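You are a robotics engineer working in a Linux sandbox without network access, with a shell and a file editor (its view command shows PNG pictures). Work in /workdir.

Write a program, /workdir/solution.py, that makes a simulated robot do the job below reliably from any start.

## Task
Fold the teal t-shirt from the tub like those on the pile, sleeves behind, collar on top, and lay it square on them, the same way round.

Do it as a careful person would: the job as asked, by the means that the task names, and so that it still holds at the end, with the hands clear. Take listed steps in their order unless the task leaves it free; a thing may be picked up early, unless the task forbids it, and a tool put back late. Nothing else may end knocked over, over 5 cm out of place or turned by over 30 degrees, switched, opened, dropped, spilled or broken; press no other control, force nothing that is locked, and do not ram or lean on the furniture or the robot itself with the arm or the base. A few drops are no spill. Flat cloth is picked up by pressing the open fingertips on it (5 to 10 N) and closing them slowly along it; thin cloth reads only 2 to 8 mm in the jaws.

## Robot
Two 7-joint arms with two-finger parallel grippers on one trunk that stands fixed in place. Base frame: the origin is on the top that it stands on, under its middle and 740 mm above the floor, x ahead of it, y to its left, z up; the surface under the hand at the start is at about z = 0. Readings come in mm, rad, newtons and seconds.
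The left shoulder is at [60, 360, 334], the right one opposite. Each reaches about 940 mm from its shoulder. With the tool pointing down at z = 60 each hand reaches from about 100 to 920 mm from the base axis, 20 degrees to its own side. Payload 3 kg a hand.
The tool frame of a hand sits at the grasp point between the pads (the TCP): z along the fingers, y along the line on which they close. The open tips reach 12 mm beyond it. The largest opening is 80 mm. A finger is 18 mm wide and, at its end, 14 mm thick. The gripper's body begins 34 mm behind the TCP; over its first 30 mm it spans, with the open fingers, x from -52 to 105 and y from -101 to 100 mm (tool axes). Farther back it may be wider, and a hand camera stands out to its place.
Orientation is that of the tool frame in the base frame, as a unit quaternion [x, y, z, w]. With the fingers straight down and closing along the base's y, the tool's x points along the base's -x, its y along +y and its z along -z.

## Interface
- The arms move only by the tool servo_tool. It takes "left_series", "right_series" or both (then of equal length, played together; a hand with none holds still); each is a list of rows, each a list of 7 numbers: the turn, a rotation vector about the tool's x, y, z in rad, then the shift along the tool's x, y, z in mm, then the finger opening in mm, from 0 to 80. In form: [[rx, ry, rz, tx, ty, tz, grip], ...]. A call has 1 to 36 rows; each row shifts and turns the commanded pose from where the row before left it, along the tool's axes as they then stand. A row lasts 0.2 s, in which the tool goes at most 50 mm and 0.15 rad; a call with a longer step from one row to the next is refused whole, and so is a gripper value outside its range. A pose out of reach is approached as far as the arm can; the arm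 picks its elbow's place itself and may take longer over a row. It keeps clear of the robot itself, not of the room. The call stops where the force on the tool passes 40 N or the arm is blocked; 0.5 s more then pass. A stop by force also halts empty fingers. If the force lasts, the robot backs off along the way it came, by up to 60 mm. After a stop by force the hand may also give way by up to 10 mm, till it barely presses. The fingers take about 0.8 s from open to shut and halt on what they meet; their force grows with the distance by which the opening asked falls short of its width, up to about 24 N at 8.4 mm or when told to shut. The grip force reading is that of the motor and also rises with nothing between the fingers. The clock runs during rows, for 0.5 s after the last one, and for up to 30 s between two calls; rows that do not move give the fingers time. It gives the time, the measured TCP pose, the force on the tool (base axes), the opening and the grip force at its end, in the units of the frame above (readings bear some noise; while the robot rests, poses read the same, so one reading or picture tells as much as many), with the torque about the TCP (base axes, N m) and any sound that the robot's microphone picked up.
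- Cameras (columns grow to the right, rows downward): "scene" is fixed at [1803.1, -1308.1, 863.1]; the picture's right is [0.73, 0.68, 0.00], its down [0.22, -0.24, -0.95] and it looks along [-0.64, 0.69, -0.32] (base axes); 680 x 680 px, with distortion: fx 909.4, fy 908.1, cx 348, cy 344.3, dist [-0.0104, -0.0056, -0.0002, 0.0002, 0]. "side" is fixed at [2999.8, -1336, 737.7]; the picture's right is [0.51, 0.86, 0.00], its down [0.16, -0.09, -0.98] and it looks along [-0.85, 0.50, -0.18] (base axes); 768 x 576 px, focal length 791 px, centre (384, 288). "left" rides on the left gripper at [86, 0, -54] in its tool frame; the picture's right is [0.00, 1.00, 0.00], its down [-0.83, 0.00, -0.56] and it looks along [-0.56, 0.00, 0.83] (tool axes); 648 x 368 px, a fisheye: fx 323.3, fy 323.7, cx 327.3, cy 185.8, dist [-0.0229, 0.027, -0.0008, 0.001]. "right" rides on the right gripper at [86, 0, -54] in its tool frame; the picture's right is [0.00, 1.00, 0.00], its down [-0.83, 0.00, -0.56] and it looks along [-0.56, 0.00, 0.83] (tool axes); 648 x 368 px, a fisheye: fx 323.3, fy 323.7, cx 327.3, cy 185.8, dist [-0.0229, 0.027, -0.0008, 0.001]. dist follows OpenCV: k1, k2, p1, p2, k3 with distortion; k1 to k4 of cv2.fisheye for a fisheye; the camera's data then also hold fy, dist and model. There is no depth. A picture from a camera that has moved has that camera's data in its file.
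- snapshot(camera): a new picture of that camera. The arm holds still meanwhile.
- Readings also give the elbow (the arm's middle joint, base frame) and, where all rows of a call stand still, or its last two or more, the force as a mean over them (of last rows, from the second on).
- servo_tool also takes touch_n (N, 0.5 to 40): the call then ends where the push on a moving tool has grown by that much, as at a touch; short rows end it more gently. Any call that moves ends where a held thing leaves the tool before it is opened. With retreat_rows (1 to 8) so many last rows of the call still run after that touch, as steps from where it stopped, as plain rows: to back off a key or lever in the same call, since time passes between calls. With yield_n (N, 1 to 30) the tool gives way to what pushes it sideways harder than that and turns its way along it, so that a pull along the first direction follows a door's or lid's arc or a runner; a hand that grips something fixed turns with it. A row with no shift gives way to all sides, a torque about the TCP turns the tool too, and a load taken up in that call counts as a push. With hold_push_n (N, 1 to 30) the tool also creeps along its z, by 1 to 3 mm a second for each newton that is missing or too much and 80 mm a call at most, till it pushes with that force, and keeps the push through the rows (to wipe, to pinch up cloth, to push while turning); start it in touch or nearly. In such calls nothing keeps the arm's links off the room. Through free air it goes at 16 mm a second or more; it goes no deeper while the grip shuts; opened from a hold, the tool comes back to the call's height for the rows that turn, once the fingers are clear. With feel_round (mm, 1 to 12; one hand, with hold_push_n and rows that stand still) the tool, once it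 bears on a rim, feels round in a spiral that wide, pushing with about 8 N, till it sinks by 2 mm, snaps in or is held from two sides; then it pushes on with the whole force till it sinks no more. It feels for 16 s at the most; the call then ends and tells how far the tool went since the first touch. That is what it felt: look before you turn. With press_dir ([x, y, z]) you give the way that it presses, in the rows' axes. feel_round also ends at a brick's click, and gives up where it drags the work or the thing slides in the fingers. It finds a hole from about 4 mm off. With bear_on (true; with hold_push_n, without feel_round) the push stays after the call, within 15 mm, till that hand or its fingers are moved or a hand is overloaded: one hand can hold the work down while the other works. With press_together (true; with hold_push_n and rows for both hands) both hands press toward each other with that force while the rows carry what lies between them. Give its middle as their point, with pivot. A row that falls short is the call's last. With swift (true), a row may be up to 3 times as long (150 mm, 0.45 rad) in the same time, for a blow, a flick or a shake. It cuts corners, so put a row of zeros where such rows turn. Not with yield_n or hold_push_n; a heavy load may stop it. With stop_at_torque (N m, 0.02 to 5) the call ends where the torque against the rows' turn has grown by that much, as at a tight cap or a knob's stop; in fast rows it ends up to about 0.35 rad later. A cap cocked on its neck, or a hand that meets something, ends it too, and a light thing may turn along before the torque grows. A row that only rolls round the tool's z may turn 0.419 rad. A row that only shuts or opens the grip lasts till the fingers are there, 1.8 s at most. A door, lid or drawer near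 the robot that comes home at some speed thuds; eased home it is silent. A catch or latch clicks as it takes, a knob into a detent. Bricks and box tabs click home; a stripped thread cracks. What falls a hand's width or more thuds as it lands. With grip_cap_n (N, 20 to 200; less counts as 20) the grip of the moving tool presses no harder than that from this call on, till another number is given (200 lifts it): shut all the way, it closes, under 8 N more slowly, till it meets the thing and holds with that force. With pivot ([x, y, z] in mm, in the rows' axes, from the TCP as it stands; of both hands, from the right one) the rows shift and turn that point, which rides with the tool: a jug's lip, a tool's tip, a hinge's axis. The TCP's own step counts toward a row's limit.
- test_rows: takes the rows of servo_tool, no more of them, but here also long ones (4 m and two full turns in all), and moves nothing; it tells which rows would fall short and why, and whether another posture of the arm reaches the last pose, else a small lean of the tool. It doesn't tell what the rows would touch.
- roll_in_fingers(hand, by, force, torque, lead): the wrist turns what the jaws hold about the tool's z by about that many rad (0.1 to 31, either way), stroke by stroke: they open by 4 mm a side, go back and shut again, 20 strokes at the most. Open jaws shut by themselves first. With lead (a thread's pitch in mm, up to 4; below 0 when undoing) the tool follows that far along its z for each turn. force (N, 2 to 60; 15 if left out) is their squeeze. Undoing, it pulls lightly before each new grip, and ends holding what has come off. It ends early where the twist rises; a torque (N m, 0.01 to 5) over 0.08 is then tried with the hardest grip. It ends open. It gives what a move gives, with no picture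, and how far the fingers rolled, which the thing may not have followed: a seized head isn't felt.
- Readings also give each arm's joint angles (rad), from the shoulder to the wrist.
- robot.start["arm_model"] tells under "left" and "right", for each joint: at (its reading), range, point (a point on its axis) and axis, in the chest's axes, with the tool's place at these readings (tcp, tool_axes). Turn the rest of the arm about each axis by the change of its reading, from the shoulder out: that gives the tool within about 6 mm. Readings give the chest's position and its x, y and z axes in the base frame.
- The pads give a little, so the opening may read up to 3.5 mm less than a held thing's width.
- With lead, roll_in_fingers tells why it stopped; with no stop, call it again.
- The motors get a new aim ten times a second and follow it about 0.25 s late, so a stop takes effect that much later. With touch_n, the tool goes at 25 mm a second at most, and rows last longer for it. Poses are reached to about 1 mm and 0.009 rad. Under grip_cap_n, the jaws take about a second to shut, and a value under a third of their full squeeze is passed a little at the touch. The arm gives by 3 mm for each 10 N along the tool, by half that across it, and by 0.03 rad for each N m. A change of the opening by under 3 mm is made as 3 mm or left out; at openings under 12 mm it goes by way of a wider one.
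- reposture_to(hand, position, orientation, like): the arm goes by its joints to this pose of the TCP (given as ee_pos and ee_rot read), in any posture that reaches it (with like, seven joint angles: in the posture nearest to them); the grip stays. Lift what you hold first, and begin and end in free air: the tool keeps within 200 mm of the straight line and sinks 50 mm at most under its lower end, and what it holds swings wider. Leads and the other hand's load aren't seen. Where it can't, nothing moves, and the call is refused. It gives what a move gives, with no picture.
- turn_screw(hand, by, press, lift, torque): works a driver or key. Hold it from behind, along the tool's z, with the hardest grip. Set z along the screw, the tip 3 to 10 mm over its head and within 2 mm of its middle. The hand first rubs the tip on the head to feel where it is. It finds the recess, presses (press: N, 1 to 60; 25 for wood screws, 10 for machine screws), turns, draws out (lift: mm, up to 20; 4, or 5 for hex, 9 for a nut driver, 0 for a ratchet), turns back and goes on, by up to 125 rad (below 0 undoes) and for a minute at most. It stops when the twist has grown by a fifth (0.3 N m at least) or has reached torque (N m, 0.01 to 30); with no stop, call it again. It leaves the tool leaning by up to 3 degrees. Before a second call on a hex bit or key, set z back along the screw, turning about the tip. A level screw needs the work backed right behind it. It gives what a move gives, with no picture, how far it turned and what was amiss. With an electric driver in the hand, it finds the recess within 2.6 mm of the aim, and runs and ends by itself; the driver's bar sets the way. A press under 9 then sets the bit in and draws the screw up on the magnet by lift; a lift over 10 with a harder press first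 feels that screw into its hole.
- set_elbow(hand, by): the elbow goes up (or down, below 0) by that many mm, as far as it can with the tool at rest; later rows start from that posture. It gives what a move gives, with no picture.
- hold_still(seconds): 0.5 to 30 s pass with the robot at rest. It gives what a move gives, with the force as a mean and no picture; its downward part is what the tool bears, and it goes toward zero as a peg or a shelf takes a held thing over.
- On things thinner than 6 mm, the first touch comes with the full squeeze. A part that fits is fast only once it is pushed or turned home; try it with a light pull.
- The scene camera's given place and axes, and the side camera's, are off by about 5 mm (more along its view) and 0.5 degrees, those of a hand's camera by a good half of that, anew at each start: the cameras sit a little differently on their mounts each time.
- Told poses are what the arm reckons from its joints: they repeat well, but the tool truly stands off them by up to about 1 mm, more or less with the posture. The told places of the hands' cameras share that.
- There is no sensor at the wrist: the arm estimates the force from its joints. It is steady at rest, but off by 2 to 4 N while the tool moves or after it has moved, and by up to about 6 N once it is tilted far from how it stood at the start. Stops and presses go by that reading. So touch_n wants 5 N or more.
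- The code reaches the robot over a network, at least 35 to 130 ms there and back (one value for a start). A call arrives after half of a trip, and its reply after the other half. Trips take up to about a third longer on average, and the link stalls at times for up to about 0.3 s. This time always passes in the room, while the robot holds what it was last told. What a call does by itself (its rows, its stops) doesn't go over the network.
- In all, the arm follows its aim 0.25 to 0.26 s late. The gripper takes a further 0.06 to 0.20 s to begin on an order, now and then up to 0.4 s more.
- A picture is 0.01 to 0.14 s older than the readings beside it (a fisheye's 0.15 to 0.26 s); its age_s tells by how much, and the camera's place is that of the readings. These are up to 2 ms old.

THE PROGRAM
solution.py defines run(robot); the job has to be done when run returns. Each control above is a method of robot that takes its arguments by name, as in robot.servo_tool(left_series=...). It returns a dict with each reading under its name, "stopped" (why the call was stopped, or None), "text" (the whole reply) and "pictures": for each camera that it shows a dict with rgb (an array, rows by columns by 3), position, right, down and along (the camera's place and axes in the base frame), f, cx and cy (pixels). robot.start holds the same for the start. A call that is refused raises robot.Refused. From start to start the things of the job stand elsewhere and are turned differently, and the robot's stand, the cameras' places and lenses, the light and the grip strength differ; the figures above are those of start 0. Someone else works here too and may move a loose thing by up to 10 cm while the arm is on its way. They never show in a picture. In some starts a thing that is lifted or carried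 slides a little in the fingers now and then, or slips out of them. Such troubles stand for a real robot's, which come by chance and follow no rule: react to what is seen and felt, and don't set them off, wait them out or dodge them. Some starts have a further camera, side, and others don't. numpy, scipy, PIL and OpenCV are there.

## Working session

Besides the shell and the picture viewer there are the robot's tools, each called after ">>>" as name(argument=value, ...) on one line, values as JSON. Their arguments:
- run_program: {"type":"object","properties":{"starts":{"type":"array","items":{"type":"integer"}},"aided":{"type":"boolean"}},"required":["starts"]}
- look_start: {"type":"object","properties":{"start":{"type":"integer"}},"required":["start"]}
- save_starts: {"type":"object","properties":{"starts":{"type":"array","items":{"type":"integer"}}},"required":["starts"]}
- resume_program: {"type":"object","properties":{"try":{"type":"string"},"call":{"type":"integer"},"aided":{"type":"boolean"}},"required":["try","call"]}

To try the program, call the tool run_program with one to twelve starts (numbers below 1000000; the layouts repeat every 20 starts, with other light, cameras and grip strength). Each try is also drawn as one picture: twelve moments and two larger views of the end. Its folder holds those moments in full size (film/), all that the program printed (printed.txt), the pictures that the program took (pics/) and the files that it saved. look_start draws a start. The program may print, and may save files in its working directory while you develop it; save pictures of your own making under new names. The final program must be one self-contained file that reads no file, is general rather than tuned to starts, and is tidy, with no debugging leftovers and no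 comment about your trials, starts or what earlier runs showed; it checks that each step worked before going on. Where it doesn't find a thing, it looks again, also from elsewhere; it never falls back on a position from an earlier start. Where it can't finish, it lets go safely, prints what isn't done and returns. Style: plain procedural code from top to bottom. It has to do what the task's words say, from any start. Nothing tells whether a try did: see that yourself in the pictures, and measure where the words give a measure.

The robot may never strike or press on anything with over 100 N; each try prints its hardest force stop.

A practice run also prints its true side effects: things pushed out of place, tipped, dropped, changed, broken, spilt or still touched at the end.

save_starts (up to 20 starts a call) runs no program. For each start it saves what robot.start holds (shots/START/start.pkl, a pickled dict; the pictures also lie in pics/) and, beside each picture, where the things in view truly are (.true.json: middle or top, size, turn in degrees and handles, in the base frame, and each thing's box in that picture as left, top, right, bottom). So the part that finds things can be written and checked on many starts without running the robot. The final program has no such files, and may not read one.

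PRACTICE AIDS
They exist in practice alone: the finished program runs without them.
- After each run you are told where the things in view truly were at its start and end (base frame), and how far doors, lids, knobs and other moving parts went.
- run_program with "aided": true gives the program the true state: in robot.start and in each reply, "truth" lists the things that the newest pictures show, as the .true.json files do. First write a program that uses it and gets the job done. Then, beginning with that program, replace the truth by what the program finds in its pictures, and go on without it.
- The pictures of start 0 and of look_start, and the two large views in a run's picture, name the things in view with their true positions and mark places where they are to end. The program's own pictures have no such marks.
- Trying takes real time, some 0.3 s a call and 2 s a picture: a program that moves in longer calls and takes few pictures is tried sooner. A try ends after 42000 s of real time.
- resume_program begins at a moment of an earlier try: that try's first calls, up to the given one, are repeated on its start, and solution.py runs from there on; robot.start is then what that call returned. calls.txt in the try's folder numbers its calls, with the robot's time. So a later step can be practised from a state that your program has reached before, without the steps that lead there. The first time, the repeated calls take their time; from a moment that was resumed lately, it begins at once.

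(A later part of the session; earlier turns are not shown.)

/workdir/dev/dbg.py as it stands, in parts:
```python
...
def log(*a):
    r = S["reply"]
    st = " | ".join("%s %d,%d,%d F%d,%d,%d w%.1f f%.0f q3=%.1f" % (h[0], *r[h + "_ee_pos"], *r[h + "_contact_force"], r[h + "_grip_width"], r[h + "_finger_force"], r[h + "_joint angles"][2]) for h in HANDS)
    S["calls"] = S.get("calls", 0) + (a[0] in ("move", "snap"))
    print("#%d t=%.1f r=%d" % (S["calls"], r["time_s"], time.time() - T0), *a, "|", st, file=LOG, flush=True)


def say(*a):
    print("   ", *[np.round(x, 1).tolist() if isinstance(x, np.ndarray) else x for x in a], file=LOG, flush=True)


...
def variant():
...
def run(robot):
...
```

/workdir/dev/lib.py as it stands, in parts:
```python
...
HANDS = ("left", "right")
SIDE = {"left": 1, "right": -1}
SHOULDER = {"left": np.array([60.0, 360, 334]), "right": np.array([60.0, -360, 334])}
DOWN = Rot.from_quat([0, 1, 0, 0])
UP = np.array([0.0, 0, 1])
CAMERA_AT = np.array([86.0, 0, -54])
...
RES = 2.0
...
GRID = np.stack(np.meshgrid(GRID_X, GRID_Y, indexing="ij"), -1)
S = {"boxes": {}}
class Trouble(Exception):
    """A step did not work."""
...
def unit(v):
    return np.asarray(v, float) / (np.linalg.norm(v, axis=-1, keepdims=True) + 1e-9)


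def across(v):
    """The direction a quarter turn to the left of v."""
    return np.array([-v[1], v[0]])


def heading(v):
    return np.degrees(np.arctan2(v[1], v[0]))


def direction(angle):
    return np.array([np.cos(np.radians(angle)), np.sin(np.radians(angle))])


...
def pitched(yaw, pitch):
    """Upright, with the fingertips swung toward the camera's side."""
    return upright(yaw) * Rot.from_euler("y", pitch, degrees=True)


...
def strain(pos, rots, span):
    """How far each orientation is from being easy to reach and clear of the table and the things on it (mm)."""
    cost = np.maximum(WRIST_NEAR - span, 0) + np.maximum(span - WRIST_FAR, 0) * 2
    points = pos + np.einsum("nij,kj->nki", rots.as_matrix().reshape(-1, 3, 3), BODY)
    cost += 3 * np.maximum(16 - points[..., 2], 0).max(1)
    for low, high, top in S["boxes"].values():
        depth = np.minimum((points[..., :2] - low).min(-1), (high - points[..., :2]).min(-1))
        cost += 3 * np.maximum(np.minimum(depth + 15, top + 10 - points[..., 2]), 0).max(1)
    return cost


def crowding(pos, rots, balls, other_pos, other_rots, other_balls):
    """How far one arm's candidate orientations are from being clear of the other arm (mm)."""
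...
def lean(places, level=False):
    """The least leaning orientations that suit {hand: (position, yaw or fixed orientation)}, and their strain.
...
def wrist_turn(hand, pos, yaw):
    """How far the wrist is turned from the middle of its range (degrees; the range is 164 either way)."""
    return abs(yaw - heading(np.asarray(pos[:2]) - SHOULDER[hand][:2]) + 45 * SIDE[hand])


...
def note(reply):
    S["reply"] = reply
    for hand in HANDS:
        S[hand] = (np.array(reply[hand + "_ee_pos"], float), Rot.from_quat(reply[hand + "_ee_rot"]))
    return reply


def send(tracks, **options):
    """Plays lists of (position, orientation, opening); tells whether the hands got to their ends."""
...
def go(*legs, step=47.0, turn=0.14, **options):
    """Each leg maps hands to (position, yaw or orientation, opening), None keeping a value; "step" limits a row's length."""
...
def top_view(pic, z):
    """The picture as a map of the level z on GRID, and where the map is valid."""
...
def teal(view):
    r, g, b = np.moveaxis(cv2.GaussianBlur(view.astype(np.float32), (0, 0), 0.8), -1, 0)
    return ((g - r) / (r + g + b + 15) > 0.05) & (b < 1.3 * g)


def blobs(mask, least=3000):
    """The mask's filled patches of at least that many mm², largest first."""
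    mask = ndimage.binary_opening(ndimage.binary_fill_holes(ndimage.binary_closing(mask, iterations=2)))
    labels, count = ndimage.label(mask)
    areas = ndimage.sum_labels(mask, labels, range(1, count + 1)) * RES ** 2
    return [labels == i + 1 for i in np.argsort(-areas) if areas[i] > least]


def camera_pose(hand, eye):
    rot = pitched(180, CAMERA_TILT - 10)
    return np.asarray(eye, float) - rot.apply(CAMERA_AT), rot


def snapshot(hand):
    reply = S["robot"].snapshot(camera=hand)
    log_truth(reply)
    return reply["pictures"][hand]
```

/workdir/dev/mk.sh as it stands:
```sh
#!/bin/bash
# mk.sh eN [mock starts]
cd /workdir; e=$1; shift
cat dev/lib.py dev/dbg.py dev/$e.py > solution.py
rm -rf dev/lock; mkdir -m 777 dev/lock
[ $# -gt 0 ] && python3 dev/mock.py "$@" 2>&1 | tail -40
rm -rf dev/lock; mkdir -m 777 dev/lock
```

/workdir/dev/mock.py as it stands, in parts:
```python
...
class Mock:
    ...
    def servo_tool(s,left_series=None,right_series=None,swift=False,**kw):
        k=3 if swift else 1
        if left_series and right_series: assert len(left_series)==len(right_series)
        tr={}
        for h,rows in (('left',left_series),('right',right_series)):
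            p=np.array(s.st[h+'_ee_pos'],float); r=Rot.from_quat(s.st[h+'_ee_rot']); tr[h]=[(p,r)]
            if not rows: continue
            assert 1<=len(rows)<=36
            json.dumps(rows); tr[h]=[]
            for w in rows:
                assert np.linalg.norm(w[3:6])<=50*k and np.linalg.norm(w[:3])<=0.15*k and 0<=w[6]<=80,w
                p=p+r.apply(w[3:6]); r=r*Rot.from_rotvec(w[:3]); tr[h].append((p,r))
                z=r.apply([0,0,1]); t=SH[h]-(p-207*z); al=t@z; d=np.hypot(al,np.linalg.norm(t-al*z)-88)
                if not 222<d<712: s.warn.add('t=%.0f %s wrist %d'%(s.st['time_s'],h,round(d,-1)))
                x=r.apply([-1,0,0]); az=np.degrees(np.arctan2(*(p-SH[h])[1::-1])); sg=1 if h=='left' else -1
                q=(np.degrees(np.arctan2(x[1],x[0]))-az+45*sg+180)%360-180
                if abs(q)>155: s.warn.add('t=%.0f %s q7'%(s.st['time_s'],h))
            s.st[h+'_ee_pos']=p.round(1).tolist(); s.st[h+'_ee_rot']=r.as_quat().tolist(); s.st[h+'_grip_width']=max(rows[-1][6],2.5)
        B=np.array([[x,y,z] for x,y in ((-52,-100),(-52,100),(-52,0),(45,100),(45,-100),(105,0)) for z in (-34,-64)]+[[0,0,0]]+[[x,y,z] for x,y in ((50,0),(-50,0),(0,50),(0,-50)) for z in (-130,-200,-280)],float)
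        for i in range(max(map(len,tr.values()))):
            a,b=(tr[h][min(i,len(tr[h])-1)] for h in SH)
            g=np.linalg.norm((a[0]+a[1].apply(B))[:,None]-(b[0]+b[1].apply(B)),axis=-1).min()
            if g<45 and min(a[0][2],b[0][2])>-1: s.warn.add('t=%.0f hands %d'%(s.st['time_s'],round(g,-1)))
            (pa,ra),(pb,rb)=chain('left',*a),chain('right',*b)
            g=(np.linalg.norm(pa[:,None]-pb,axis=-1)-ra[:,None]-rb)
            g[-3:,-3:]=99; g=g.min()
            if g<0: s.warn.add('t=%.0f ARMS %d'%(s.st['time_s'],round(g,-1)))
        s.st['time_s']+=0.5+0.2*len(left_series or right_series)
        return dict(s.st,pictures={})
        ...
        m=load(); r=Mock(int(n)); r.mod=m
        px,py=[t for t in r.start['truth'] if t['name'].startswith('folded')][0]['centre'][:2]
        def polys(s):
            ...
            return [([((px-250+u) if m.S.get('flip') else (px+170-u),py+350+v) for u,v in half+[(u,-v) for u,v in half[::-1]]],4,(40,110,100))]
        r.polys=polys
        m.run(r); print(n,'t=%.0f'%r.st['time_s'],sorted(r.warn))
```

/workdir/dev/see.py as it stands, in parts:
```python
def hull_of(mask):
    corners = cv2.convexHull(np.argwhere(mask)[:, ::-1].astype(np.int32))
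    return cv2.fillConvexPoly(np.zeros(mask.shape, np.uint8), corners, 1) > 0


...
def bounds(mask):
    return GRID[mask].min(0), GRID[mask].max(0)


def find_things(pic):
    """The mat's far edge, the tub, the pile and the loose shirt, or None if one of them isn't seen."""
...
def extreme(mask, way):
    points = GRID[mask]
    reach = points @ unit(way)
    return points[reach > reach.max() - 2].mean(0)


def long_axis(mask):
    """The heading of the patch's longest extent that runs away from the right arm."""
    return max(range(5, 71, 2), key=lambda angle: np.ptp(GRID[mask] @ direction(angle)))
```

```bash
cd /workdir; grep -h "fit " runs/012_*/log.txt | cut -c1-120; grep -h "widths" runs/012_start{70,61,75,55}/log.txt; grep -h "touch_n" runs/012_*/log.txt | awk -F'|' '{split($2,a,/[ ,]/); split($3,b,/[ ,]/); printf "%d ", (a[4]-b[4])/2}'
python3 - <<'E'
s=open('dev/lib.py').read()
s=s.replace('''    return cost


def crowding''','''    for post, radius in POSTS:
        cost += 3 * np.maximum(radius + 10 - np.linalg.norm(points[..., :2] - post, axis=-1), 0).max(1)
    return cost


def crowding''')
s=s.replace("DOWN = Rot","POSTS = [(SHOULDER[\"left\"][:2], 90), (SHOULDER[\"right\"][:2], 90), (np.zeros(2), 65)]\nDOWN = Rot")
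open('dev/lib.py','w').write(s)
s=open('dev/mk.sh').read().replace("dev/lib.py dev/dbg.py","dev/lib.py dev/see.py dev/dbg.py"); open('dev/mk.sh','w').write(s)
E
cat > dev/e9.py <<'E'


HALF_OUTLINE = [(0, 162), (262, 164), (250, 205), (330, 238), (385, 150), (412, 70), (430, 46), (419, 25), (417, 0)]
OUTLINE = np.array(HALF_OUTLINE + [(u, -v) for u, v in HALF_OUTLINE[-2::-1]], float)
FLING = [(150, 440), (209, 454), (241, 439), (96, 435), (30, 404), (111, 464), (247, 414), (300, 410), (244, 402), (169, 278), (108, 144), (54, 95), (0, 45)]
FOLDED_HEIGHT, TUB_HEIGHT, OPENING = 21, 72, 40
V = {}


def local(points, frame):
    origin, a = frame
    return np.stack([(points - origin) @ a, (points - origin) @ -across(a)], -1)


def world(u, v, frame):
    origin, a = frame
    return origin + u * a - v * across(a)


def line_heading(left, right):
    return (heading(np.asarray(left[:2]) - right[:2]) + 90) % 360 - 90


def pair(centre, z, half, phi=90, step=47):
    return {h: ([*(np.asarray(centre) + SIDE[h] * half * direction(phi)), z], phi - 90 - 90 * SIDE[h]) for h in HANDS} | {"step": step}


def held():
    """Centre, half span and heading of the line from the right hand to the left."""
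    left, right = (S[h][0][:2] for h in HANDS)
    return (left + right) / 2, np.linalg.norm(left - right) / 2, line_heading(left, right)


def rise():
    legs = [{h: ([*S[h][0][:2], max(S[h][0][2], 130)],) for h in HANDS}] if min(S[h][0][2] for h in HANDS) < 125 else []
    centre, half, phi = held()
    if abs(phi - 90) > 45:
        legs += [pair(centre, 260, 230, 45 + phi / 2), pair([430, centre[1] / 2], 330, 280)]
    return legs


def look_from(eye, hand="right", park=True):
    other = HANDS[hand == "left"]
    leg = {hand: (*camera_pose(hand, eye), 80)}
    go(*(rise() + [leg | {other: ([380, 480 * SIDE[other], 420], -90 * SIDE[other], 80)}] if park else [leg]))
    return snapshot(hand)


def shirt_in(pic, z=4.0):
    view, valid = top_view(pic, z)
    low, high, _ = S["boxes"]["pile"]
    cloth = teal(view) & valid
    shirts = blobs(cloth & ~((GRID > low - 22) & (GRID < high + 8)).all(-1) & (GRID[..., 0] < S["edge"] + 40), 12000)
    if not shirts:
        raise Trouble("the shirt isn't in view")
    S["print"] = (shirts[0] & ~cloth).sum() * RES ** 2
    return shirts[0]


def look(height=700, z=4.0):
    return shirt_in(look_from([S["centre"][0], min(S["centre"][1], 100), height]), z)


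def print_of(pic, z, pile):
    view = top_view(pic, z)[0].astype(float)
    mark = ndimage.binary_erosion(hull_of(pile), iterations=8) & (view[..., 0] > 1.6 * view[..., 1])
    return GRID[mark].mean(0) if mark.any() else GRID[pile].mean(0)


def pile_in(pic, z):
    view, valid = top_view(pic, z)
    return min(blobs(teal(view) & valid, 15000), key=lambda patch: np.linalg.norm(GRID[patch].mean(0) - S["pile"][0]))


def measure_pile(top):
    pic = look_from([*(S["pile"][0] + [20, 0]), 560])
    patch = pile_in(pic, top - 8)
    centre, size, angle = cv2.minAreaRect(GRID[patch].astype(np.float32))
    a = max((direction(angle + k) for k in (0, 90, 180, 270)), key=lambda d: d @ (print_of(pic, top, patch) - centre))
    S["pile"] = (np.array(centre), a)
    S["size"] = np.ptp(local(GRID[patch], S["pile"]), axis=0) + 1
    S["boxes"]["pile"] = (*bounds(patch), top)
    say("pile", S["pile"][0], round(heading(a), 1), S["size"])
    return pic


def survey():
    for eye in ([480, 90, 700], [430, 180, 700], [530, -120, 700]):
        pic = look_from(eye)
        things = find_things(pic)
        if things:
            break
    else:
        raise Trouble("the shirt, the tub, the mat and the pile weren't all found")
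    S["edge"], tub, pile, _ = things
    low, high = bounds(tub)
    S["boxes"]["tub"] = (low - [0, 10], high, TUB_HEIGHT)
    S["pile"] = (GRID[hull_of(pile)].mean(0), None)
    above = measure_pile(2 * FOLDED_HEIGHT)
    gaps = [print_of(pic, z, pile_in(pic, z)) - print_of(above, z, pile_in(above, z)) for z in (20.0, 60.0)]
    top = 20 + 40 * gaps[0][1] / (gaps[0][1] - gaps[1][1] + 1e-6)
    say("top", round(top, 1), "edge", S["edge"], "tub", low, high)
    S["centre"] = np.array([S["edge"] - 190, (low[1] + S["boxes"]["pile"][1][1]) / 2])
    return shirt_in(pic)


def clearance(points):
    """How far the points are inside the free part of the table (mm)."""
    gaps = [S["edge"] + 20 - points[..., 0]] + [np.linalg.norm(points - post, axis=-1) - radius for post, radius in POSTS]
    gaps += [np.maximum(low - points, points - high).max(-1) for low, high, _ in S["boxes"].values()]
    return np.min(gaps, 0)


def place(poses, footprint, ahead):
    """Where a lay should end, and which way it should run, for the hands' poses and the cloth's corners, all given from that end."""
    ends = GRID[40:350:5, 250:560:5].reshape(-1, 2)
    best = (np.inf,)
    for turn in range(-30, 31, 5):
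        way, left = direction(ahead + turn), direction(90 + turn)
        cost = 0.02 * turn ** 2 + 0.04 * (np.maximum(35 - clearance(ends[:, None] - footprint[:, :1] * way + footprint[:, 1:] * left), 0) ** 2).sum(1)
        for hand, short, aside, z in poses:
            at = ends - short * way + aside * left
            span = np.hypot(np.linalg.norm(at - SHOULDER[hand][:2], axis=1) - 88, z - 127)
            cost += 0.006 * (np.maximum(300 - span, 0) ** 2 + np.maximum(span - 660, 0) ** 2)
            cost += 0.01 * np.maximum(260 - np.linalg.norm(at - SHOULDER[HANDS[hand == "left"]][:2], axis=1), 0) ** 2
        cost += 0.0005 * (ends[:, 0] - S["edge"]) ** 2 * (ahead == 0)
        best = min(best, (cost.min(), tuple(ends[cost.argmin()]), turn))
    say("place", round(best[0]), np.array(best[1]), best[2])
    return np.array(best[1]), direction(ahead + best[2]), 90 + best[2]


def spot(mask, wish, closing):
    """The place nearest to the wished one at which both open fingers rest on the cloth, and how far off it is."""
    depth = ndimage.distance_transform_edt(mask) * RES
    points = GRID[mask]
    under = [ndimage.map_coordinates(depth, ((points + way * closing * (OPENING / 2 + 1) - GRID[0, 0]) / RES).T, order=1) for way in (1, -1)]
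    cost = np.linalg.norm(points - wish, axis=1) + 4 * np.maximum(6 - np.minimum(*under), 0)
    return points[cost.argmin()], cost.min()


def holding(*hands):
    return all(S["reply"][h + "_grip_width"] > 1 for h in hands or HANDS)


def pinch(spots, *approach, opening=OPENING):
    idle = {h: S[h] for h in HANDS if h not in spots}
    rots, cost = lean({h: ([*xy, 15], yaw) for h, (xy, yaw) in spots.items()} | idle, level=True)
    say("pinch", round(cost), *[x for h, (xy, yaw) in spots.items() for x in (h, np.array(xy), round(yaw), "lean", round(np.degrees(np.arccos(min(1, -rots[h].apply(UP)[2])))))])
    go(*approach, {h: ([*xy, 120], yaw, opening) for h, (xy, yaw) in spots.items()}, {h: ([*xy, 46], rots[h]) for h, (xy, yaw) in spots.items()},
       {h: ([*xy, 18], rots[h]) for h, (xy, yaw) in spots.items()} | {"rows": 2})
    send({h: [(*S[h], grip) for grip in [opening] * 4 + [0]] for h in spots}, hold_push_n=7, grip_cap_n=20)
    if not holding(*spots):
        go({h: (None, None, opening) for h in spots})
        go({h: (S[h][0] + [0, 0, 115],) for h in spots})
        return False
    return True


def pinch_pair(left, right, **options):
    phi, centre, half = line_heading(left, right), (left + right) / 2, np.linalg.norm(left - right) / 2
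    approach = [pair(centre, 260, 230, 45 + phi / 2)] if abs(phi - 90) > 45 else [pair(centre, 280, max(half, 140), phi)]
    return pinch({"left": (left, phi - 180), "right": (right, phi)}, *approach, **options)


def pinch_tip(hand, mask, tip, yaws, *approach):
    idle = {h: S[h] for h in HANDS if h != hand}
    choices = []
    for yaw in yaws:
        xy, off = spot(mask, tip, direction(yaw + 90))
        choices.append((off + lean({hand: ([*xy, 15], yaw)} | idle, level=True)[1] + 3 * max(wrist_turn(hand, xy, yaw) - 140, 0), yaw, xy))
    _, yaw, xy = min(choices, key=lambda choice: choice[0])
    return pinch({hand: (xy, yaw)}, *approach)


def follow(end, way, path, half, phi, step=35):
    """Legs for both hands along (distance short of the end, height) points."""
    return [pair(end - way * short, z, half, phi, step) for short, z in path]


def carry(*legs, **options):
    if not go(*legs, **options) and S["reply"]["stopped"] and "touch_n" not in options:
        raise Trouble(S["reply"]["stopped"])
    if not holding():
        raise Trouble("the shirt slipped out of the fingers")


def stretch(centre, z, half, most, phi):
    carry({h: (S[h][0] + [0, 0, 60],) for h in HANDS}, pair(centre, z, half, phi))
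    carry(pair(centre, z, most, phi, step=5), touch_n=5)
    say("half", round(held()[1]))
    return held()[1] - 4


def let_go(way, opening=26):
    go({h: (None, None, opening) for h in HANDS})
    go({h: (S[h][0] + [*(way * 10), 30], S[h][1]) for h in HANDS}, {h: (S[h][0] + [*(way * 10), 110],) for h in HANDS})


def take_by_cuffs(mask):
    for _ in range(3):
        axis = long_axis(mask)
        near, far = extreme(mask, -direction(axis - 5)), extreme(mask, direction(axis - 38))
        if pinch_tip("right", mask, far, range(90, 231, 20)):
            break
        mask = look()
    else:
        raise Trouble("the far sleeve couldn't be pinched")
    aside = near + min(np.linalg.norm(far - near), 240) * direction(-15)
    go({"right": (S["right"][0] + [0, 0, 45],)}, {"right": ([min(aside[0], S["edge"]), aside[1], 80], 120)})
    for _ in range(3):
        mask = shirt_in(look_from([near[0] + 20, near[1] + 60, 600], "left", park=False))
        tip = extreme(mask, -direction(axis - 25))
        say("near", near, tip)
        if pinch_tip("left", mask, tip, range(-110, 51, 20)):
            return
    raise Trouble("the near sleeve couldn't be pinched")


def lay_by_cuffs():
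    poses = [(h, short, 200 * SIDE[h], z) for h in HANDS for short, z in ((320, 330), (0, 65))]
    end, way, phi = place(poses, np.array([(-20, 215), (-20, -215), (290, 150), (290, -150), (130, 190), (130, -190)]), V["cuff"])
    half = stretch(end - 200 * way, 390, 160, 235, phi)
    carry(*follow(end, way, [(200 + swing, 390) for swing in (80, 80, -50, -80, -80, 50, 80, 80, -50, -80, -80)], half, phi, 140), swift=True)
    carry(*follow(end, way, [(320, 330), (60, 85), (0, 65)], half, phi, 40))
    go({h: (None, None, 44) for h in HANDS})
    return -way


def take_by_hem(mask, outward):
    for _ in range(3):
        reach = GRID @ outward
        tail = mask & (reach > reach[mask].max() - 130)
        left = across(outward) * np.sign(outward[0])
        corners = [extreme(tail, outward + 0.7 * SIDE[h] * left) for h in HANDS]
        line = unit(corners[0] - corners[1])
        inward = across(line) * np.sign(outward[0])
        if V["hem"]:
            points = [spot(mask, corner - 10 * SIDE[h] * line, inward)[0] for h, corner in zip(HANDS, corners)]
        else:
            points = [corner - 14 * SIDE[h] * line + 12 * inward for h, corner in zip(HANDS, corners)]
        if pinch_pair(*points):
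            return
        mask = look()
    raise Trouble("the hem couldn't be pinched")


def fling():
    poses = [(h, short, 145 * SIDE[h], z) for h in HANDS for short, z in ((300, 410), (30, 404), (0, 45))]
    poses += [(h, short, 85 * SIDE[h] * side, 15) for h in HANDS for short, side in ((0, 1), (365, -1))]
    end, way, phi = place(poses, OUTLINE - [20, 0], 0)
    half = stretch(end - 150 * way, 450, 110, 170, phi)
    carry(*follow(end, way, FLING[1:], half, phi, 149), swift=True)
    go({h: (None, None, 44) for h in HANDS})
    return way


def fit_shirt(mask, toward):
    small = cv2.copyMakeBorder(mask[::2, ::2].astype(np.float32) * 2 - 1, 85, 85, 85, 85, cv2.BORDER_CONSTANT, value=-1)
    best = (-np.inf,)
    for angle in toward + np.arange(-24, 25, 2):
        a = direction(angle)
        shape = np.array([world(u - 215, v, (np.zeros(2), a)) for u, v in OUTLINE]) / (2 * RES) + 85
        stamp = cv2.fillPoly(np.zeros((171, 171), np.float32), [np.round(shape[:, ::-1] * 8).astype(np.int32)], 1, shift=3)
        _, score, _, (j, i) = cv2.minMaxLoc(cv2.matchTemplate(small, stamp, cv2.TM_CCORR))
        best = max(best, (score / stamp.sum(), tuple(GRID[2 * i, 2 * j] - 215 * a), tuple(a)))
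    frame = (np.array(best[1]), np.array(best[2]))
    q = local(GRID[mask], frame)
    vs = np.arange(-120, 121, 4)
    top = np.array([q[abs(q[:, 1] - v) < 2.5, 0].max(initial=0) for v in vs])
    shifts = np.arange(-30, 31, 2)
    us, ws = np.array(HALF_OUTLINE[:2:-1]).T
    misfit = [np.polyfit(vs, top - np.interp(abs(vs - d), ws, us), 1, full=True)[1][0] for d in shifts]
    shift = shifts[np.argmin(misfit)]
    neck = world(top[abs(vs - shift) < 60].max(), shift, frame)
    band = q[q[:, 0] < q[:, 0].min() + 90]
    hem = world(np.percentile(q[abs(q[:, 1]) < 100, 0], 0.5) - 2, band[:, 1].mean(), frame)
    say("fit", round(best[0], 3), "neck", neck, "hem", hem, "len", round(np.linalg.norm(neck - hem)), "misfit", round(np.sqrt(min(misfit) / len(vs)), 1), "print", S["print"])
    return (hem, unit(neck - hem)), np.linalg.norm(neck - hem), best[0]


def outer(q, u, side):
    return (q[abs(q[:, 0] - u) < 8, 1] * side).max(initial=0)


def fold_under(mask, frame, length, side):
    q = local(GRID[mask], frame)
    u_hem = q[abs(q[:, 1] - side * V["w_hem"]) < 24, 0].min()
    far, near = world(u_hem + 18, side * V["w_hem"], frame), world(length - 44, side * V["w_sh"], frame)
    out = -side * across(frame[1])
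    if not pinch_pair(*((far, near) if out[1] > 0 else (near, far))):
        raise Trouble("the fold line couldn't be pinched")
    centre, half, phi = held()
    high = 238 - V["w_sh"] + 38
    carry(*follow(centre, out, [(10, 35), (high - 22, high), (high - 16, high + 3)], half + 2, phi),
          pair(centre - out * (high - 16), high + 3, half + 2, phi) | {"rows": 2}, *follow(centre, out, [(high - 22, high - 26), (15, 36), (0, 30)], half + 2, phi, 25))
    let_go(out)


def strip_frame(mask, frame):
    q = local(GRID[mask], frame)
    us = np.arange(30, 370, 10)
    edges = np.array([[-outer(q, u, -1), outer(q, u, 1)] for u in us])
    k, c = np.polyfit(us, edges.mean(1), 1)
    say("widths", np.ptp(edges, axis=1)[::4].round(), "off", round(c), round(c + 430 * k))
    origin = world(0, c, frame)
    frame = (origin, unit(world(100, c + 100 * k, frame) - origin))
    return frame, local(GRID[mask], frame)


def take_across(frame, u, lane, **options):
    if not pinch_pair(*sorted((world(u, side * lane, frame) for side in (1, -1)), key=lambda p: -p[1]), **options):
        raise Trouble("the folded strip couldn't be pinched")
    return held()


def peek():
    S["robot"].snapshot(camera="scene")
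    log("snap")


def onto_pile(frame, q):
    (middle, way), top = S["pile"], S["boxes"]["pile"][2]
    hang = S["size"][0] - 15
    centre, half, phi = take_across(frame, q[:, 0].max() - hang - 10, V["lane"], opening=V["open"])
    half += 1
    lift = [pair(centre, top + hang + 35, half, phi, 47 if V["mode"] == "fast" else 30)]
    end = middle + way * (S["size"][0] / 2 - 17)
    phi_end = heading(way) + 90
    if V["mode"] == "table":
        carry(*follow(centre, -frame[1], [(10, 35), (hang - 12, hang + 6), (hang - 8, hang + 8), (hang - 12, hang - 8), (15, 40), (0, 34)], half, phi, 30))
        let_go(-frame[1], 32)
        S["stage"] = "pack"
        q = local(GRID[look(560, 15.0)], frame)
        u = np.mean([q[abs(q[:, 1] - side * 66) < 5, 0].max() for side in (1, -1)]) - 30
        centre, half, phi = take_across(frame, u, 66)
        hang, beyond = u - q[:, 0].min() - 10, q[:, 0].max() - u
        lift = follow(centre, frame[1], [(10, 40), (hang * 0.7, hang + 15), (hang * 0.7, top + hang + 35)], half, phi)
        way = -way
        end = middle + way * (S["size"][0] / 2 - beyond + 10)
    over = follow(end, way, [(hang + 20, top + hang + 35)], half, phi_end, 47)
    down = follow(end, way, [(15, top + 42), (0, top + 36)], half, phi_end, 40 if V["mode"] == "fast" else 25)
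    S["boxes"]["pile"] = (*S["boxes"]["pile"][:2], top + 10)
    if V["mode"] == "fast":
        carry(*lift, *over, over[0], *down)
    else:
        carry(*lift, *over)
        peek()
        carry(*down)
    let_go(way, 32)


def main(robot):
    S.update(robot=robot, grip=dict(left=80, right=80))
    note(robot.start)
    v = variant()
    V.update(zip(("w_hem", "w_sh", "lane", "mode", "open"), [
        (88, 88, 53, "slow", 44), (88, 88, 53, "fast", 44), (75, 84, 53, "slow", 44), (75, 84, 53, "fast", 44), (88, 88, 45, "fast", 44), (80, 82, 45, "slow", 44),
        (80, 82, 53, "fast", 64), (88, 88, 53, "slow", 64), (84, 86, 53, "table", 44), (80, 82, 53, "table", 44), (68, 84, 53, "fast", 44), (80, 82, 62, "fast", 44)][v % 12]))
    V.update(cuff=0 if v % 3 == 2 else 180, hem=v % 4 != 1)
    print("VARIANT", v, *V.values())
    S["stage"] = "heap"
    mask = survey()
    take_by_cuffs(mask)
    outward = lay_by_cuffs()
    S["stage"] = "flat"
    mask = look()
    for _ in range(2):
        take_by_hem(mask, outward)
        outward = fling()
        mask = look()
        frame, length, score = fit_shirt(mask, heading(-outward))
        if score > 0.8 and length > 400:
            break
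    for side in (1, -1):
        fold_under(mask, frame, length, side)
        if side < 0:
            S["stage"] = "strip"
            measure_pile(S["boxes"]["pile"][2])
        mask = look(560 if side < 0 else 700, 8.0)
    onto_pile(*strip_frame(mask, frame))
    middle = S["pile"][0]
    go(pair(middle + [0, 60], 300, 140))
    look_from([*(middle + [20, 0]), 460])
    r = pitched(90, -20)
    go({"right": (np.array([*middle, 50]) - 330 * r.apply([-0.56, 0, 0.83]) - r.apply(CAMERA_AT), r)})
    snapshot("right")
E
python3 - <<'E'
m=open('/workdir/dev/mock.py').read()
a=m.index("        px,py=[t for t in r.start"); b=m.index("        r.polys=polys")
m=m[:a]+'''        T=r.start['truth']; px,py=[t for t in T if t['name'].startswith('folded')][0]['centre'][:2]; tx,ty=[t for t in T if 'tub' in t['name']][0]['centre'][:2]
        sh=[t for t in T if t['name']=='teal t-shirt'][0]; N,F=np.array(sh['own_corners'])[2:,:2]; a=(F-N)/np.linalg.norm(F-N); nn=np.array([-a[1],a[0]])
        rect=lambda x,y,w,h:[(x-w,y-h),(x+w,y-h),(x+w,y+h),(x-w,y+h)]
        place=m.place
        def spy(*k):
            out=place(*k); m.S['end']=out; return out
        m.place=spy
        def polys(s):
            st=m.S.get('stage','flat'); TE=(40,110,100)
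            out=[(rect(px-6,py+359,177,227),0,(110,108,108)),(rect(tx,ty,150,115),30,(235,225,210)),(rect(px,py,114,94),34,TE),(rect(px+85,py,10,40),42,(200,40,30))]
            if st=='heap': return out+[([N+a*u+nn*v for u,v in [(-18,-4),(-10,25),(-5,70),(70,110),(150,165),(220,82),(216,9),(180,-50),(110,-115),(60,-70),(20,-50),(-10,-25)]],4,TE)]
            end,way,_=m.S['end']; e=np.array([-way[1],way[0]])
            if not m.S.get('flung'): return out+[([end-way*u+e*v for u,v in [(-20,215),(130,190),(260,140),(260,-140),(130,-190),(-20,-215)]],4,TE)]
            half={'flat':[(0,162),(262,164),(250,205),(330,238),(385,150),(412,70),(430,46),(419,25),(417,0)],'strip':[(0,88),(405,88),(430,46),(417,0)],'pack':[(200,90),(410,90),(430,46),(417,0)]}[st]
            return out+[([end-way*(u-20)+e*v for u,v in half+[(u,-v) for u,v in half[::-1]]],4,TE),([end-way*(u-20)+e*v for u,v in rect(250,0,30,40)],4,(200,40,30))]
        fl=m.fling
        def spy2(*k):
            out=fl(*k); m.S['flung']=1; return out
        m.fling=spy2
'''+m[b:]
m=m.replace("s.st[h+'_grip_width']=max(rows[-1][6],2.5)","s.st[h+'_grip_width']=max(rows[-1][6],3.5)")
m=m.replace("        for h,rows in (('left',left_series),('right',right_series)):\n","        if kw.get('touch_n'): left_series,right_series=left_series[:7],right_series[:7]\n        for h,rows in (('left',left_series),('right',right_series)):\n")
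m=m.replace("if g<0: s.warn","if g<-6: s.warn").replace("if g<45 and","if g<0 and")
m=m.replace("m.run(r); print(n,'t=%.0f'%r.st['time_s'],sorted(r.warn))","""import time; t0=time.process_time(); m.run(r); L=open('/tmp/log.txt').read().split('\\n')
        print(n,'t=%.0f cpu=%.0f'%(r.st['time_s'],time.process_time()-t0),[' '.join(l.split()[1:]) for l in L if 'place' in l],[l.split()[1] for l in L if 'pinch' in l],' '.join(sorted(r.warn)))""")
open('/workdir/dev/mock.py','w').write(m)
E
dev/mk.sh e9 0 1 2 3 4 5 6 7 11 12 14 16 | cut -c1-700; grep -v "^#" /tmp/log.txt | cut -c1-150
```

```text
    fit 0.763 neck [683.3, 42.8] hem [278.3, 23.5] len 405 misfit 3.6
    fit 0.737 neck [681.8, 36.5] hem [278.7, 53.0] len 403 misfit 2.9
    fit 0.323 neck [620.4, 27.0] hem [277.0, 92.6] len 350 misfit 8.0
    fit 0.808 neck [296.0, 56.0] hem [720.0, 43.4] len 424 misfit 3.1
    fit 0.839 neck [681.8, 24.5] hem [270.7, 34.6] len 411 misfit 1.8
    fit 0.835 neck [296.0, 36.0] hem [720.0, 11.7] len 425 misfit 3.0
    fit -0.319 neck [313.8, 188.4] hem [678.1, 170.0] len 365 misfit 88.7
    fit 0.784 neck [684.3, 54.9] hem [263.5, -17.8] len 427 misfit 2.2
    fit 0.889 neck [294.0, 26.0] hem [730.0, 25.2] len 436 misfit 2.6
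    fit 0.796 neck [695.4, 46.8] hem [268.4, 3.7] len 429 misfit 3.4
    fit 0.742 neck [669.6, 30.4] hem [265.0, -14.5] len 407 misfit 1.3
    widths [226.5, 223.6, 220.6, 217.3, 211.7, 210.1, 212.0]
    widths [196.4, 194.1, 196.1, 194.4, 192.4, 194.4, 198.2]
    widths [217.5, 210.2, 212.0, 204.4, 203.2, 202.2, 203.2]
    widths [206.1, 198.7, 194.7, 186.7, 186.3, 194.4, 204.3]
200 135 207 147 212 149 236 155 204 147 210 155 205 174 204 153 209 138 206 149 205 159 258 175 VARIANT 1 88 88 53 fast 44 180 False
1 t=124 cpu=7 ['0 [400.0, 0.0] 0', '1 [670.0, 10.0] 0'] ['6', '0', '0', '0', '0', '0'] 
VARIANT 2 75 84 53 slow 44 0 True
EXC ution.py", line 387, in look
    return shirt_in(look_from([S["centre"][0], min(S["centre"][1], 100), height]), z)
  File "/workdir/solution.py", line 381, in shirt_in
    raise Trouble("the shirt isn't in view")
sol.Trouble: the shirt isn't in view

2 t=121 cpu=8 ['10 [610.0, -220.0] 5', '5 [590.0, -140.0] -10', '5 [590.0, -140.0] -10'] ['16', '0', '9', '9', '0', '8'] 
VARIANT 3 75 84 53 fast 44 180 True
3 t=126 cpu=7 ['20 [340.0, 310.0] -15', '4 [610.0, -90.0] 5'] ['0', '0', '148', '0', '0', '0'] t=110 left wrist 720 t=110 left wrist 730 t=110 left wrist 750 t=110 left wrist 760 t=115 left wrist 760 t=116 left wrist 730 t=116 left wrist 740 t=116 left wrist 750 t=116 left wrist 760 t=5 right q7
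VARIANT 4 88 88 45 fast 44 180 True
EXC ution.py", line 387, in look
    return shirt_in(look_from([S["centre"][0], min(S["centre"][1], 100), height]), z)
  File "/workdir/solution.py", line 381, in shirt_in
    raise Trouble("the shirt isn't in view")
sol.Trouble: the shirt isn't in view

4 t=120 cpu=8 ['18 [320.0, -260.0] 25', '5 [590.0, -140.0] -10', '5 [590.0, -140.0] -10'] ['118', '0', '9', '9', '0', '9'] t=11 right wrist 730 t=13 right wrist 710 t=13 right wrist 720 t=7 right wrist 720 t=7 right wrist 730
VARIANT 5 80 82 45 slow 44 0 False
5 t=130 cpu=7 ['15 [540.0, -260.0] 10', '8 [500.0, 60.0] 5'] ['53', '0', '33', '0', '19', '3'] t=46 right wrist 220
VARIANT 6 80 82 53 fast 64 180 True
6 t=124 cpu=5 ['6 [380.0, -60.0] 5', '2 [650.0, -80.0] 0'] ['0', '0', '4', '0', '0', '0'] t=108 left wrist 730 t=108 left wrist 740 t=114 left wrist 710 t=114 left wrist 720 t=114 left wrist 730 t=114 left wrist 740
VARIANT 7 88 88 53 slow 64 180 True
7 t=122 cpu=7 ['0 [400.0, 0.0] 0', '1 [670.0, 10.0] 0'] ['0', '0', '0', '0', '0', '0'] 
VARIANT 8 84 86 53 table 44 0 True
11 t=141 cpu=6 ['11 [540.0, 330.0] -5', '3 [560.0, -30.0] 5'] ['0', '0', '169', '0', '0', '0', '5'] 
VARIANT 9 80 82 53 table 44 180 False
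12 t=142 cpu=6 ['3 [380.0, -260.0] 10', '1 [670.0, 110.0] 0'] ['54', '0', '0', '0', '0', '0', '1'] 
VARIANT 10 68 84 53 fast 44 180 True
14 t=122 cpu=6 ['19 [330.0, -260.0] 15', '1 [620.0, 60.0] 0'] ['0', '0', '0', '0', '0', '0'] 
VARIANT 11 80 82 62 fast 44 0 True
EXC ution.py", line 387, in look
    return shirt_in(look_from([S["centre"][0], min(S["centre"][1], 100), height]), z)
  File "/workdir/solution.py", line 381, in shirt_in
    raise Trouble("the shirt isn't in view")
sol.Trouble: the shirt isn't in view

16 t=123 cpu=6 ['41 [490.0, -210.0] 10', '29 [480.0, -140.0] -20', '29 [480.0, -140.0] -20'] ['46', '1', '117', '9', '1', '19'] t=43 right wrist 150 t=43 right wrist 160 t=43 right wrist 170 t=43 right wrist 180 t=43 right wrist 210 t=48 right wrist 170 t=50 right wrist 180 t=50 right wrist 190 t=50 right wrist 210
    truth {'centre': [405.0, 307.0, 31.0], 'top_z': 101.0, 'own_corners': [[387.0, 336.0, 8.0], [386.0, 309.0, 1.0], [332.0, 233.0, 1.0], [497.0, 353.
    truth {'centre': [405.0, 307.0, 31.0], 'top_z': 101.0, 'own_corners': [[387.0, 336.0, 8.0], [386.0, 309.0, 1.0], [332.0, 233.0, 1.0], [497.0, 353.
    pile [384.0, -175.0] -0.0 [229.0, 191.0]
    top 41.2 edge 556.0 tub [226.0, 456.0] [546.0, 706.0]
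    pinch 46 right [478.0, 362.0] 90 lean 20
    truth {'centre': [405.0, 307.0, 31.0], 'top_z': 101.0, 'own_corners': [[387.0, 336.0, 8.0], [386.0, 309.0, 1.0], [332.0, 233.0, 1.0], [497.0, 353.
    near [330.0, 211.1] [319.2, 220.0]
    pinch 1 left [328.0, 230.0] 30 lean 12
    place 41 [490.0, -210.0] 10
    half 193
    truth {'centre': [405.0, 307.0, 31.0], 'top_z': 101.0, 'own_corners': [[387.0, 336.0, 8.0], [386.0, 309.0, 1.0], [332.0, 233.0, 1.0], [497.0, 353.
    pinch 117 left [214.0, -128.0] -80 lean 0 right [258.0, -382.0] 100 lean 16
    place 29 [480.0, -140.0] -20
    half 145
    truth {'centre': [405.0, 307.0, 31.0], 'top_z': 101.0, 'own_corners': [[387.0, 336.0, 8.0], [386.0, 309.0, 1.0], [332.0, 233.0, 1.0], [497.0, 353.
    fit 0.309 neck [95.1, 1.1] hem [536.2, -43.8] len 443 misfit 1.1 print 68.0
    pinch 9 left [528.0, 2.0] -98 lean 0 right [512.0, -112.0] 82 lean 0
    place 29 [480.0, -140.0] -20
    half 145
    truth {'centre': [405.0, 307.0, 31.0], 'top_z': 101.0, 'own_corners': [[387.0, 336.0, 8.0], [386.0, 309.0, 1.0], [332.0, 233.0, 1.0], [497.0, 353.
    fit 0.309 neck [95.1, 1.1] hem [536.2, -43.8] len 443 misfit 1.1 print 68.0
    pinch 1 left [526.5, 37.6] -186 lean 0 right [147.2, 78.2] -6 lean 12
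    truth {'centre': [405.0, 307.0, 31.0], 'top_z': 101.0, 'own_corners': [[387.0, 336.0, 8.0], [386.0, 309.0, 1.0], [332.0, 233.0, 1.0], [497.0, 353.
    pinch 19 left [130.6, -84.9] -6 lean 28 right [494.5, -120.0] 174 lean 0
    truth {'centre': [405.0, 307.0, 31.0], 'top_z': 101.0, 'own_corners': [[387.0, 336.0, 8.0], [386.0, 309.0, 1.0], [332.0, 233.0, 1.0], [497.0, 353.
    pile [306.5, -135.7] 70.0 [277.0, 451.4]
    truth {'centre': [405.0, 307.0, 31.0], 'top_z': 101.0, 'own_corners': [[387.0, 336.0, 8.0], [386.0, 309.0, 1.0], [332.0, 233.0, 1.0], [497.0, 353.
Traceback (most recent call last):
  File "/workdir/solution.py", line 321, in run
    main(robot)
    ~~~~^^^^^^^
  File "/workdir/solution.py", line 705, in main
    mask = look(560 if side < 0 else 700, 8.0)
  File "/workdir/solution.py", line 387, in look
    return shirt_in(look_from([S["centre"][0], min(S["centre"][1], 100), height]), z)
  File "/workdir/solution.py", line 381, in shirt_in
    raise Trouble("the shirt isn't in view")
sol.Trouble: the shirt isn't in view
```

```bash
cd /workdir; python3 - <<'E'
s=open('dev/e9.py').read()
old=s[s.index("def place("):s.index("def spot(")]
new='''def place(poses, footprint, ahead):
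    """Where a lay should end and which way it should run, given the hands' poses and the cloth's outline from that end."""
    ends = GRID[(abs(GRID[..., 1] - S["centre"][1]) < 130) & (GRID[..., 0] < S["edge"] + 20) & (GRID % 10 == 0).all(-1)]
    rim = np.concatenate([np.linspace(a, b, int(np.linalg.norm(b - a) / 50) + 1, endpoint=False) for a, b in zip(footprint, np.roll(footprint, -1, 0))])
    best = (np.inf,)
    for turn in range(-30, 31, 5):
        way, left = direction(ahead + turn), direction(90 + turn)
        cost = 0.02 * turn ** 2 + 0.04 * np.maximum(35 - clearance(ends[:, None] - rim[:, :1] * way + rim[:, 1:] * left).min(1), 0) ** 2
        for hand, short, aside, z in poses:
            at = ends - short * way + aside * left
            span = np.hypot(np.linalg.norm(at - SHOULDER[hand][:2], axis=1) - 88, z - 127)
            cost += 0.003 * (np.maximum(290 - span, 0) ** 2 + np.maximum(span - 660, 0) ** 2)
            cost += 0.005 * np.maximum(250 - np.linalg.norm(at - SHOULDER[HANDS[hand == "left"]][:2], axis=1), 0) ** 2
        cost += 0.0005 * (ends[:, 0] - S["edge"]) ** 2 * (ahead == 0)
        best = min(best, (cost.min(), tuple(ends[cost.argmin()]), turn))
    say("place", round(best[0]), np.array(best[1]), best[2])
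    return np.array(best[1]), direction(ahead + best[2]), 90 + best[2]


'''
s=s.replace(old,new)
s=s.replace("np.array([(-20, 215), (-20, -215), (290, 150), (290, -150), (130, 190), (130, -190)])","np.array([(-20, 215), (130, 190), (270, 150), (270, -150), (130, -190), (-20, -215)])")
s=s.replace("poses = [(h, short, 200 * SIDE[h], z) for h in HANDS for short, z in ((320, 330), (0, 65))]","poses = [(h, short, aside * SIDE[h], z) for h in HANDS for short, aside, z in ((320, 200, 330), (0, 200, 65), (220, 125, 15))]")
s=s.replace("score > 0.8 and length > 400","score > 0.68 and length > 395")
s=s.replace('''        (88, 88, 53, "slow", 44), (88, 88, 53, "fast", 44), (75, 84, 53, "slow", 44), (75, 84, 53, "fast", 44), (88, 88, 45, "fast", 44), (80, 82, 45, "slow", 44),
        (80, 82, 53, "fast", 64), (88, 88, 53, "slow", 64), (84, 86, 53, "table", 44), (80, 82, 53, "table", 44), (68, 84, 53, "fast", 44), (80, 82, 62, "fast", 44)]''',
'''        (82, 84, 53, "slow", 44), (82, 84, 53, "fast", 44), (70, 80, 53, "slow", 44), (70, 80, 53, "fast", 44), (82, 84, 45, "fast", 44), (74, 77, 45, "slow", 44),
        (74, 77, 53, "fast", 64), (82, 84, 53, "slow", 64), (78, 82, 53, "table", 44), (74, 77, 53, "table", 44), (62, 80, 53, "fast", 44), (74, 77, 60, "fast", 44)]''')
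open('dev/e9.py','w').write(s)
E
dev/mk.sh e9 0 1 2 3 4 5 6 7 11 12 14 16 17 19 16 5 | grep -v VARI| cut -c1-420
```

```text
0 t=125 cpu=7 ['0 [410.0, 20.0] 0', '2 [650.0, 10.0] 0'] ['53', '0', '0', '0', '0', '0'] 
1 t=124 cpu=7 ['0 [410.0, 20.0] 0', '1 [670.0, 30.0] 0'] ['6', '0', '0', '0', '0', '0'] 
2 t=124 cpu=7 ['5 [620.0, 190.0] 0', '6 [630.0, 170.0] 0'] ['16', '0', '0', '0', '0', '0'] 
3 t=124 cpu=6 ['7 [350.0, -120.0] 10', '2 [610.0, -100.0] 5'] ['0', '0', '4', '0', '0', '0'] t=108 left wrist 720 t=108 left wrist 730 t=108 left wrist 750 t=108 left wrist 760 t=113 left wrist 760 t=114 left wrist 730 t=114 left wrist 740 t=114 left wrist 750 t=114 left wrist 760 t=5 right q7
4 t=123 cpu=6 ['8 [350.0, 200.0] -10', '6 [630.0, 170.0] 0'] ['118', '0', '0', '0', '0', '3'] t=11 right wrist 730 t=13 right wrist 710 t=13 right wrist 720 t=7 right wrist 720 t=7 right wrist 730
5 t=126 cpu=6 ['15 [580.0, 110.0] 0', '8 [520.0, 70.0] 0'] ['53', '0', '2', '0', '8', '3'] 
6 t=124 cpu=6 ['0 [410.0, -70.0] 0', '2 [650.0, -80.0] 0'] ['0', '0', '0', '0', '0', '0'] t=108 left wrist 730 t=108 left wrist 740 t=114 left wrist 710 t=114 left wrist 720 t=114 left wrist 730 t=114 left wrist 740
7 t=123 cpu=5 ['0 [410.0, 20.0] 0', '1 [660.0, 30.0] 0'] ['0', '0', '0', '0', '0', '0'] 
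11 t=140 cpu=6 ['10 [580.0, -60.0] 0', '2 [560.0, -50.0] 5'] ['0', '0', '1', '0', '0', '0', '13'] 
12 t=141 cpu=7 ['1 [410.0, 120.0] -5', '1 [670.0, 130.0] 0'] ['54', '0', '0', '0', '0', '0', '3'] 
14 t=121 cpu=5 ['5 [360.0, 70.0] -5', '1 [610.0, 80.0] 0'] ['0', '0', '0', '0', '0', '0'] 
16 t=124 cpu=4 ['43 [530.0, 160.0] 0', '41 [480.0, 100.0] 0'] ['46', '1', '24', '4', '58', '0'] 
17 t=124 cpu=6 ['8 [350.0, 180.0] -10', '7 [620.0, 170.0] 0'] ['87', '0', '0', '0', '0', '0'] t=11 right wrist 730 t=13 right wrist 720 t=7 right wrist 720 t=7 right wrist 730
19 t=122 cpu=7 ['8 [350.0, 200.0] -10', '6 [630.0, 170.0] 0'] ['8', '0', '0', '0', '0', '0'] 
16 t=126 cpu=7 ['43 [530.0, 160.0] 0', '41 [480.0, 100.0] 0'] ['46', '1', '24', '9', '59', '0'] 
5 t=126 cpu=7 ['24 [290.0, 150.0] -25', '8 [520.0, 70.0] 0'] ['53', '0', '0', '0', '8', '0'] 
```

```bash
cd /workdir; python3 - <<'E'
s=open('dev/e9.py').read()
old=s[s.index("def pinch_tip("):s.index("def follow(")]
new='''def tip_grasp(hand, mask, tip):
    """The cost, place and yaw of the best pinch at a tip."""
    idle = {h: S[h] for h in HANDS if h != hand}
    choices = []
    for yaw in range(-70 * SIDE[hand] - 160, -70 * SIDE[hand] + 161, 20):
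        xy, off = spot(mask, tip, direction(yaw + 90))
        if wrist_turn(hand, xy, yaw) < 145:
            choices.append((off + 0.03 * abs(yaw + 90 * SIDE[hand]) + lean({hand: ([*xy, 15], yaw)} | idle, level=True)[1], tuple(xy), yaw))
    return min(choices)


'''
s=s.replace(old,new)
old=s[s.index("def take_by_cuffs("):s.index("def lay_by_cuffs(")]
new='''def take_by_cuffs(mask):
    axis = long_axis(mask)
    near, far = extreme(mask, -direction(axis - 5)), extreme(mask, direction(axis - 38))
    aside = np.minimum(near + min(np.linalg.norm(far - near), 240) * direction(-15), [S["edge"] - 10, np.inf])
    for _ in range(5):
        hand, (cost, *grasp) = "right", tip_grasp("right", mask, far)
        say("far", far, round(cost))
        if cost > 55:
            go({"right": ([430, -250, 400], 90)})
            hand, (cost, *grasp) = "left", tip_grasp("left", mask, far)
        if pinch({hand: grasp}):
            go({hand: (S[hand][0] + [0, 0, 45],)}, {hand: ([*aside, 80], 120 if hand == "right" else None)})
            if hand == "right":
                break
            go({hand: ([*(aside - [0, 15]), 28],)})
            go({hand: (None, None, 44)})
            far = aside - [0, 15]
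        mask = look()
        far = extreme(mask & (np.linalg.norm(GRID - far, axis=-1) < 60), far - GRID[mask].mean(0))
    else:
        raise Trouble("the far sleeve couldn't be pinched")
    for _ in range(3):
        mask = shirt_in(look_from([near[0] + 20, near[1] + 60, 600], "left", park=False))
        tip = extreme(mask, -direction(axis - 25))
        say("near", near, tip)
        if pinch({"left": tip_grasp("left", mask, tip)[1:]}):
            return
    raise Trouble("the near sleeve couldn't be pinched")


'''
s=s.replace(old,new)
s=s.replace('''    depth = ndimage.distance_transform_edt(mask) * RES
    points = GRID[mask]
''','''    depth = cv2.distanceTransform(mask.astype(np.uint8), cv2.DIST_L2, 5) * RES
    points = GRID[mask]
    points = points[np.argsort(np.linalg.norm(points - wish, axis=1))[:1500]]
''')
s=s.replace("def pinch(spots, *approach, opening=OPENING):","def pinch(spots, *approach, opening=OPENING, floor=0):").replace("[*xy, 15], yaw) for h, (xy, yaw) in spots.items()} | idle","[*xy, floor + 15], yaw) for h, (xy, yaw) in spots.items()} | idle")
s=s.replace("[*xy, 120], yaw, opening)","[*xy, floor + 120], yaw, opening)").replace("[*xy, 46]","[*xy, floor + 46]").replace("[*xy, 18]","[*xy, floor + 18]")
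s=s.replace('''    over = follow(end, way, [(hang + 20''','''    S["boxes"]["pile"] = (*S["boxes"]["pile"][:2], top + 10)
    for short in range(0, 160, 10):
        last = pair(end - short * way, top + 36, half, phi_end)
        cost = lean({h: last[h] for h in HANDS})[1]
        if cost < 40 or V["mode"] == "table":
            break
    say("short", short, round(cost))
    end = end - short * way
    over = follow(end, way, [(hang + 20''')
s=s.replace('''    S["boxes"]["pile"] = (*S["boxes"]["pile"][:2], top + 10)
    if V["mode"] == "fast":''','''    if V["mode"] == "fast":''')
s=s.replace('''        carry(*down)
    let_go(way, 32)
''','''        carry(*down)
    let_go(way, 32)
    go(pair(middle + [-40, 100], 300, 140))
    if short:
        look_from([*(middle + [20, 0]), 460])
        if pinch({"right": (end - 12 * way, phi_end)}, floor=top + 2):
            go({"right": (S["right"][0] + [0, 0, 14],)}, {"right": (S["right"][0] + [*(way * short), 14],)}, step=20)
            go({"right": (None, None, 32)})
            go({"right": (S["right"][0] + [0, 0, 110],)})
''').replace('''    go(pair(middle + [0, 60], 300, 140))
''','')
open('dev/e9.py','w').write(s)
E
dev/mk.sh e9 0 1 2 3 4 5 6 11 7 12 14 16 17  | grep -v VARI| cut -c1-420; for n in 1 3 6 11; do dev/mk.sh e9 $n >/dev/null; grep short /tmp/log.txt; tail -9 /tmp/log.txt | head -0; done
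```

```text
3 t=132 cpu=8 ['7 [350.0, -120.0] 10', '2 [610.0, -100.0] 5'] ['0', '0', '4', '0', '0', '0', '0'] t=5 right q7
    return umr_maximum(a, axis, None, out, keepdims, initial, where)
ValueError: zero-size array to reduction operation maximum which has no identity

4 t=22 cpu=2 [] ['4'] 
    return umr_maximum(a, axis, None, out, keepdims, initial, where)
ValueError: zero-size array to reduction operation maximum which has no identity

5 t=22 cpu=2 [] ['4'] 
6 t=129 cpu=7 ['0 [410.0, -70.0] 0', '2 [650.0, -80.0] 0'] ['0', '0', '0', '0', '0', '0', '0'] 
11 t=127 cpu=6 ['24 [330.0, -60.0] 0', '2 [560.0, -50.0] 5'] ['0', '0', '1', '0', '0', '0'] 
7 t=141 cpu=6 ['1 [670.0, 20.0] 0', '1 [660.0, 30.0] 0'] ['0', '0', '0', '0', '0', '0', '0'] 
    return umr_maximum(a, axis, None, out, keepdims, initial, where)
ValueError: zero-size array to reduction operation maximum which has no identity

12 t=22 cpu=2 [] ['6'] 
14 t=116 cpu=5 ['5 [360.0, 70.0] -5', '1 [610.0, 80.0] 0'] ['1', '0', '0', '0', '0', '0'] 
    return umr_maximum(a, axis, None, out, keepdims, initial, where)
ValueError: zero-size array to reduction operation maximum which has no identity

16 t=22 cpu=2 [] ['6'] 
    return umr_maximum(a, axis, None, out, keepdims, initial, where)
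ValueError: zero-size array to reduction operation maximum which has no identity

17 t=22 cpu=2 [] ['4'] 
    short 0 7
    short 110 35
    short 70 32
    short 0 17
```

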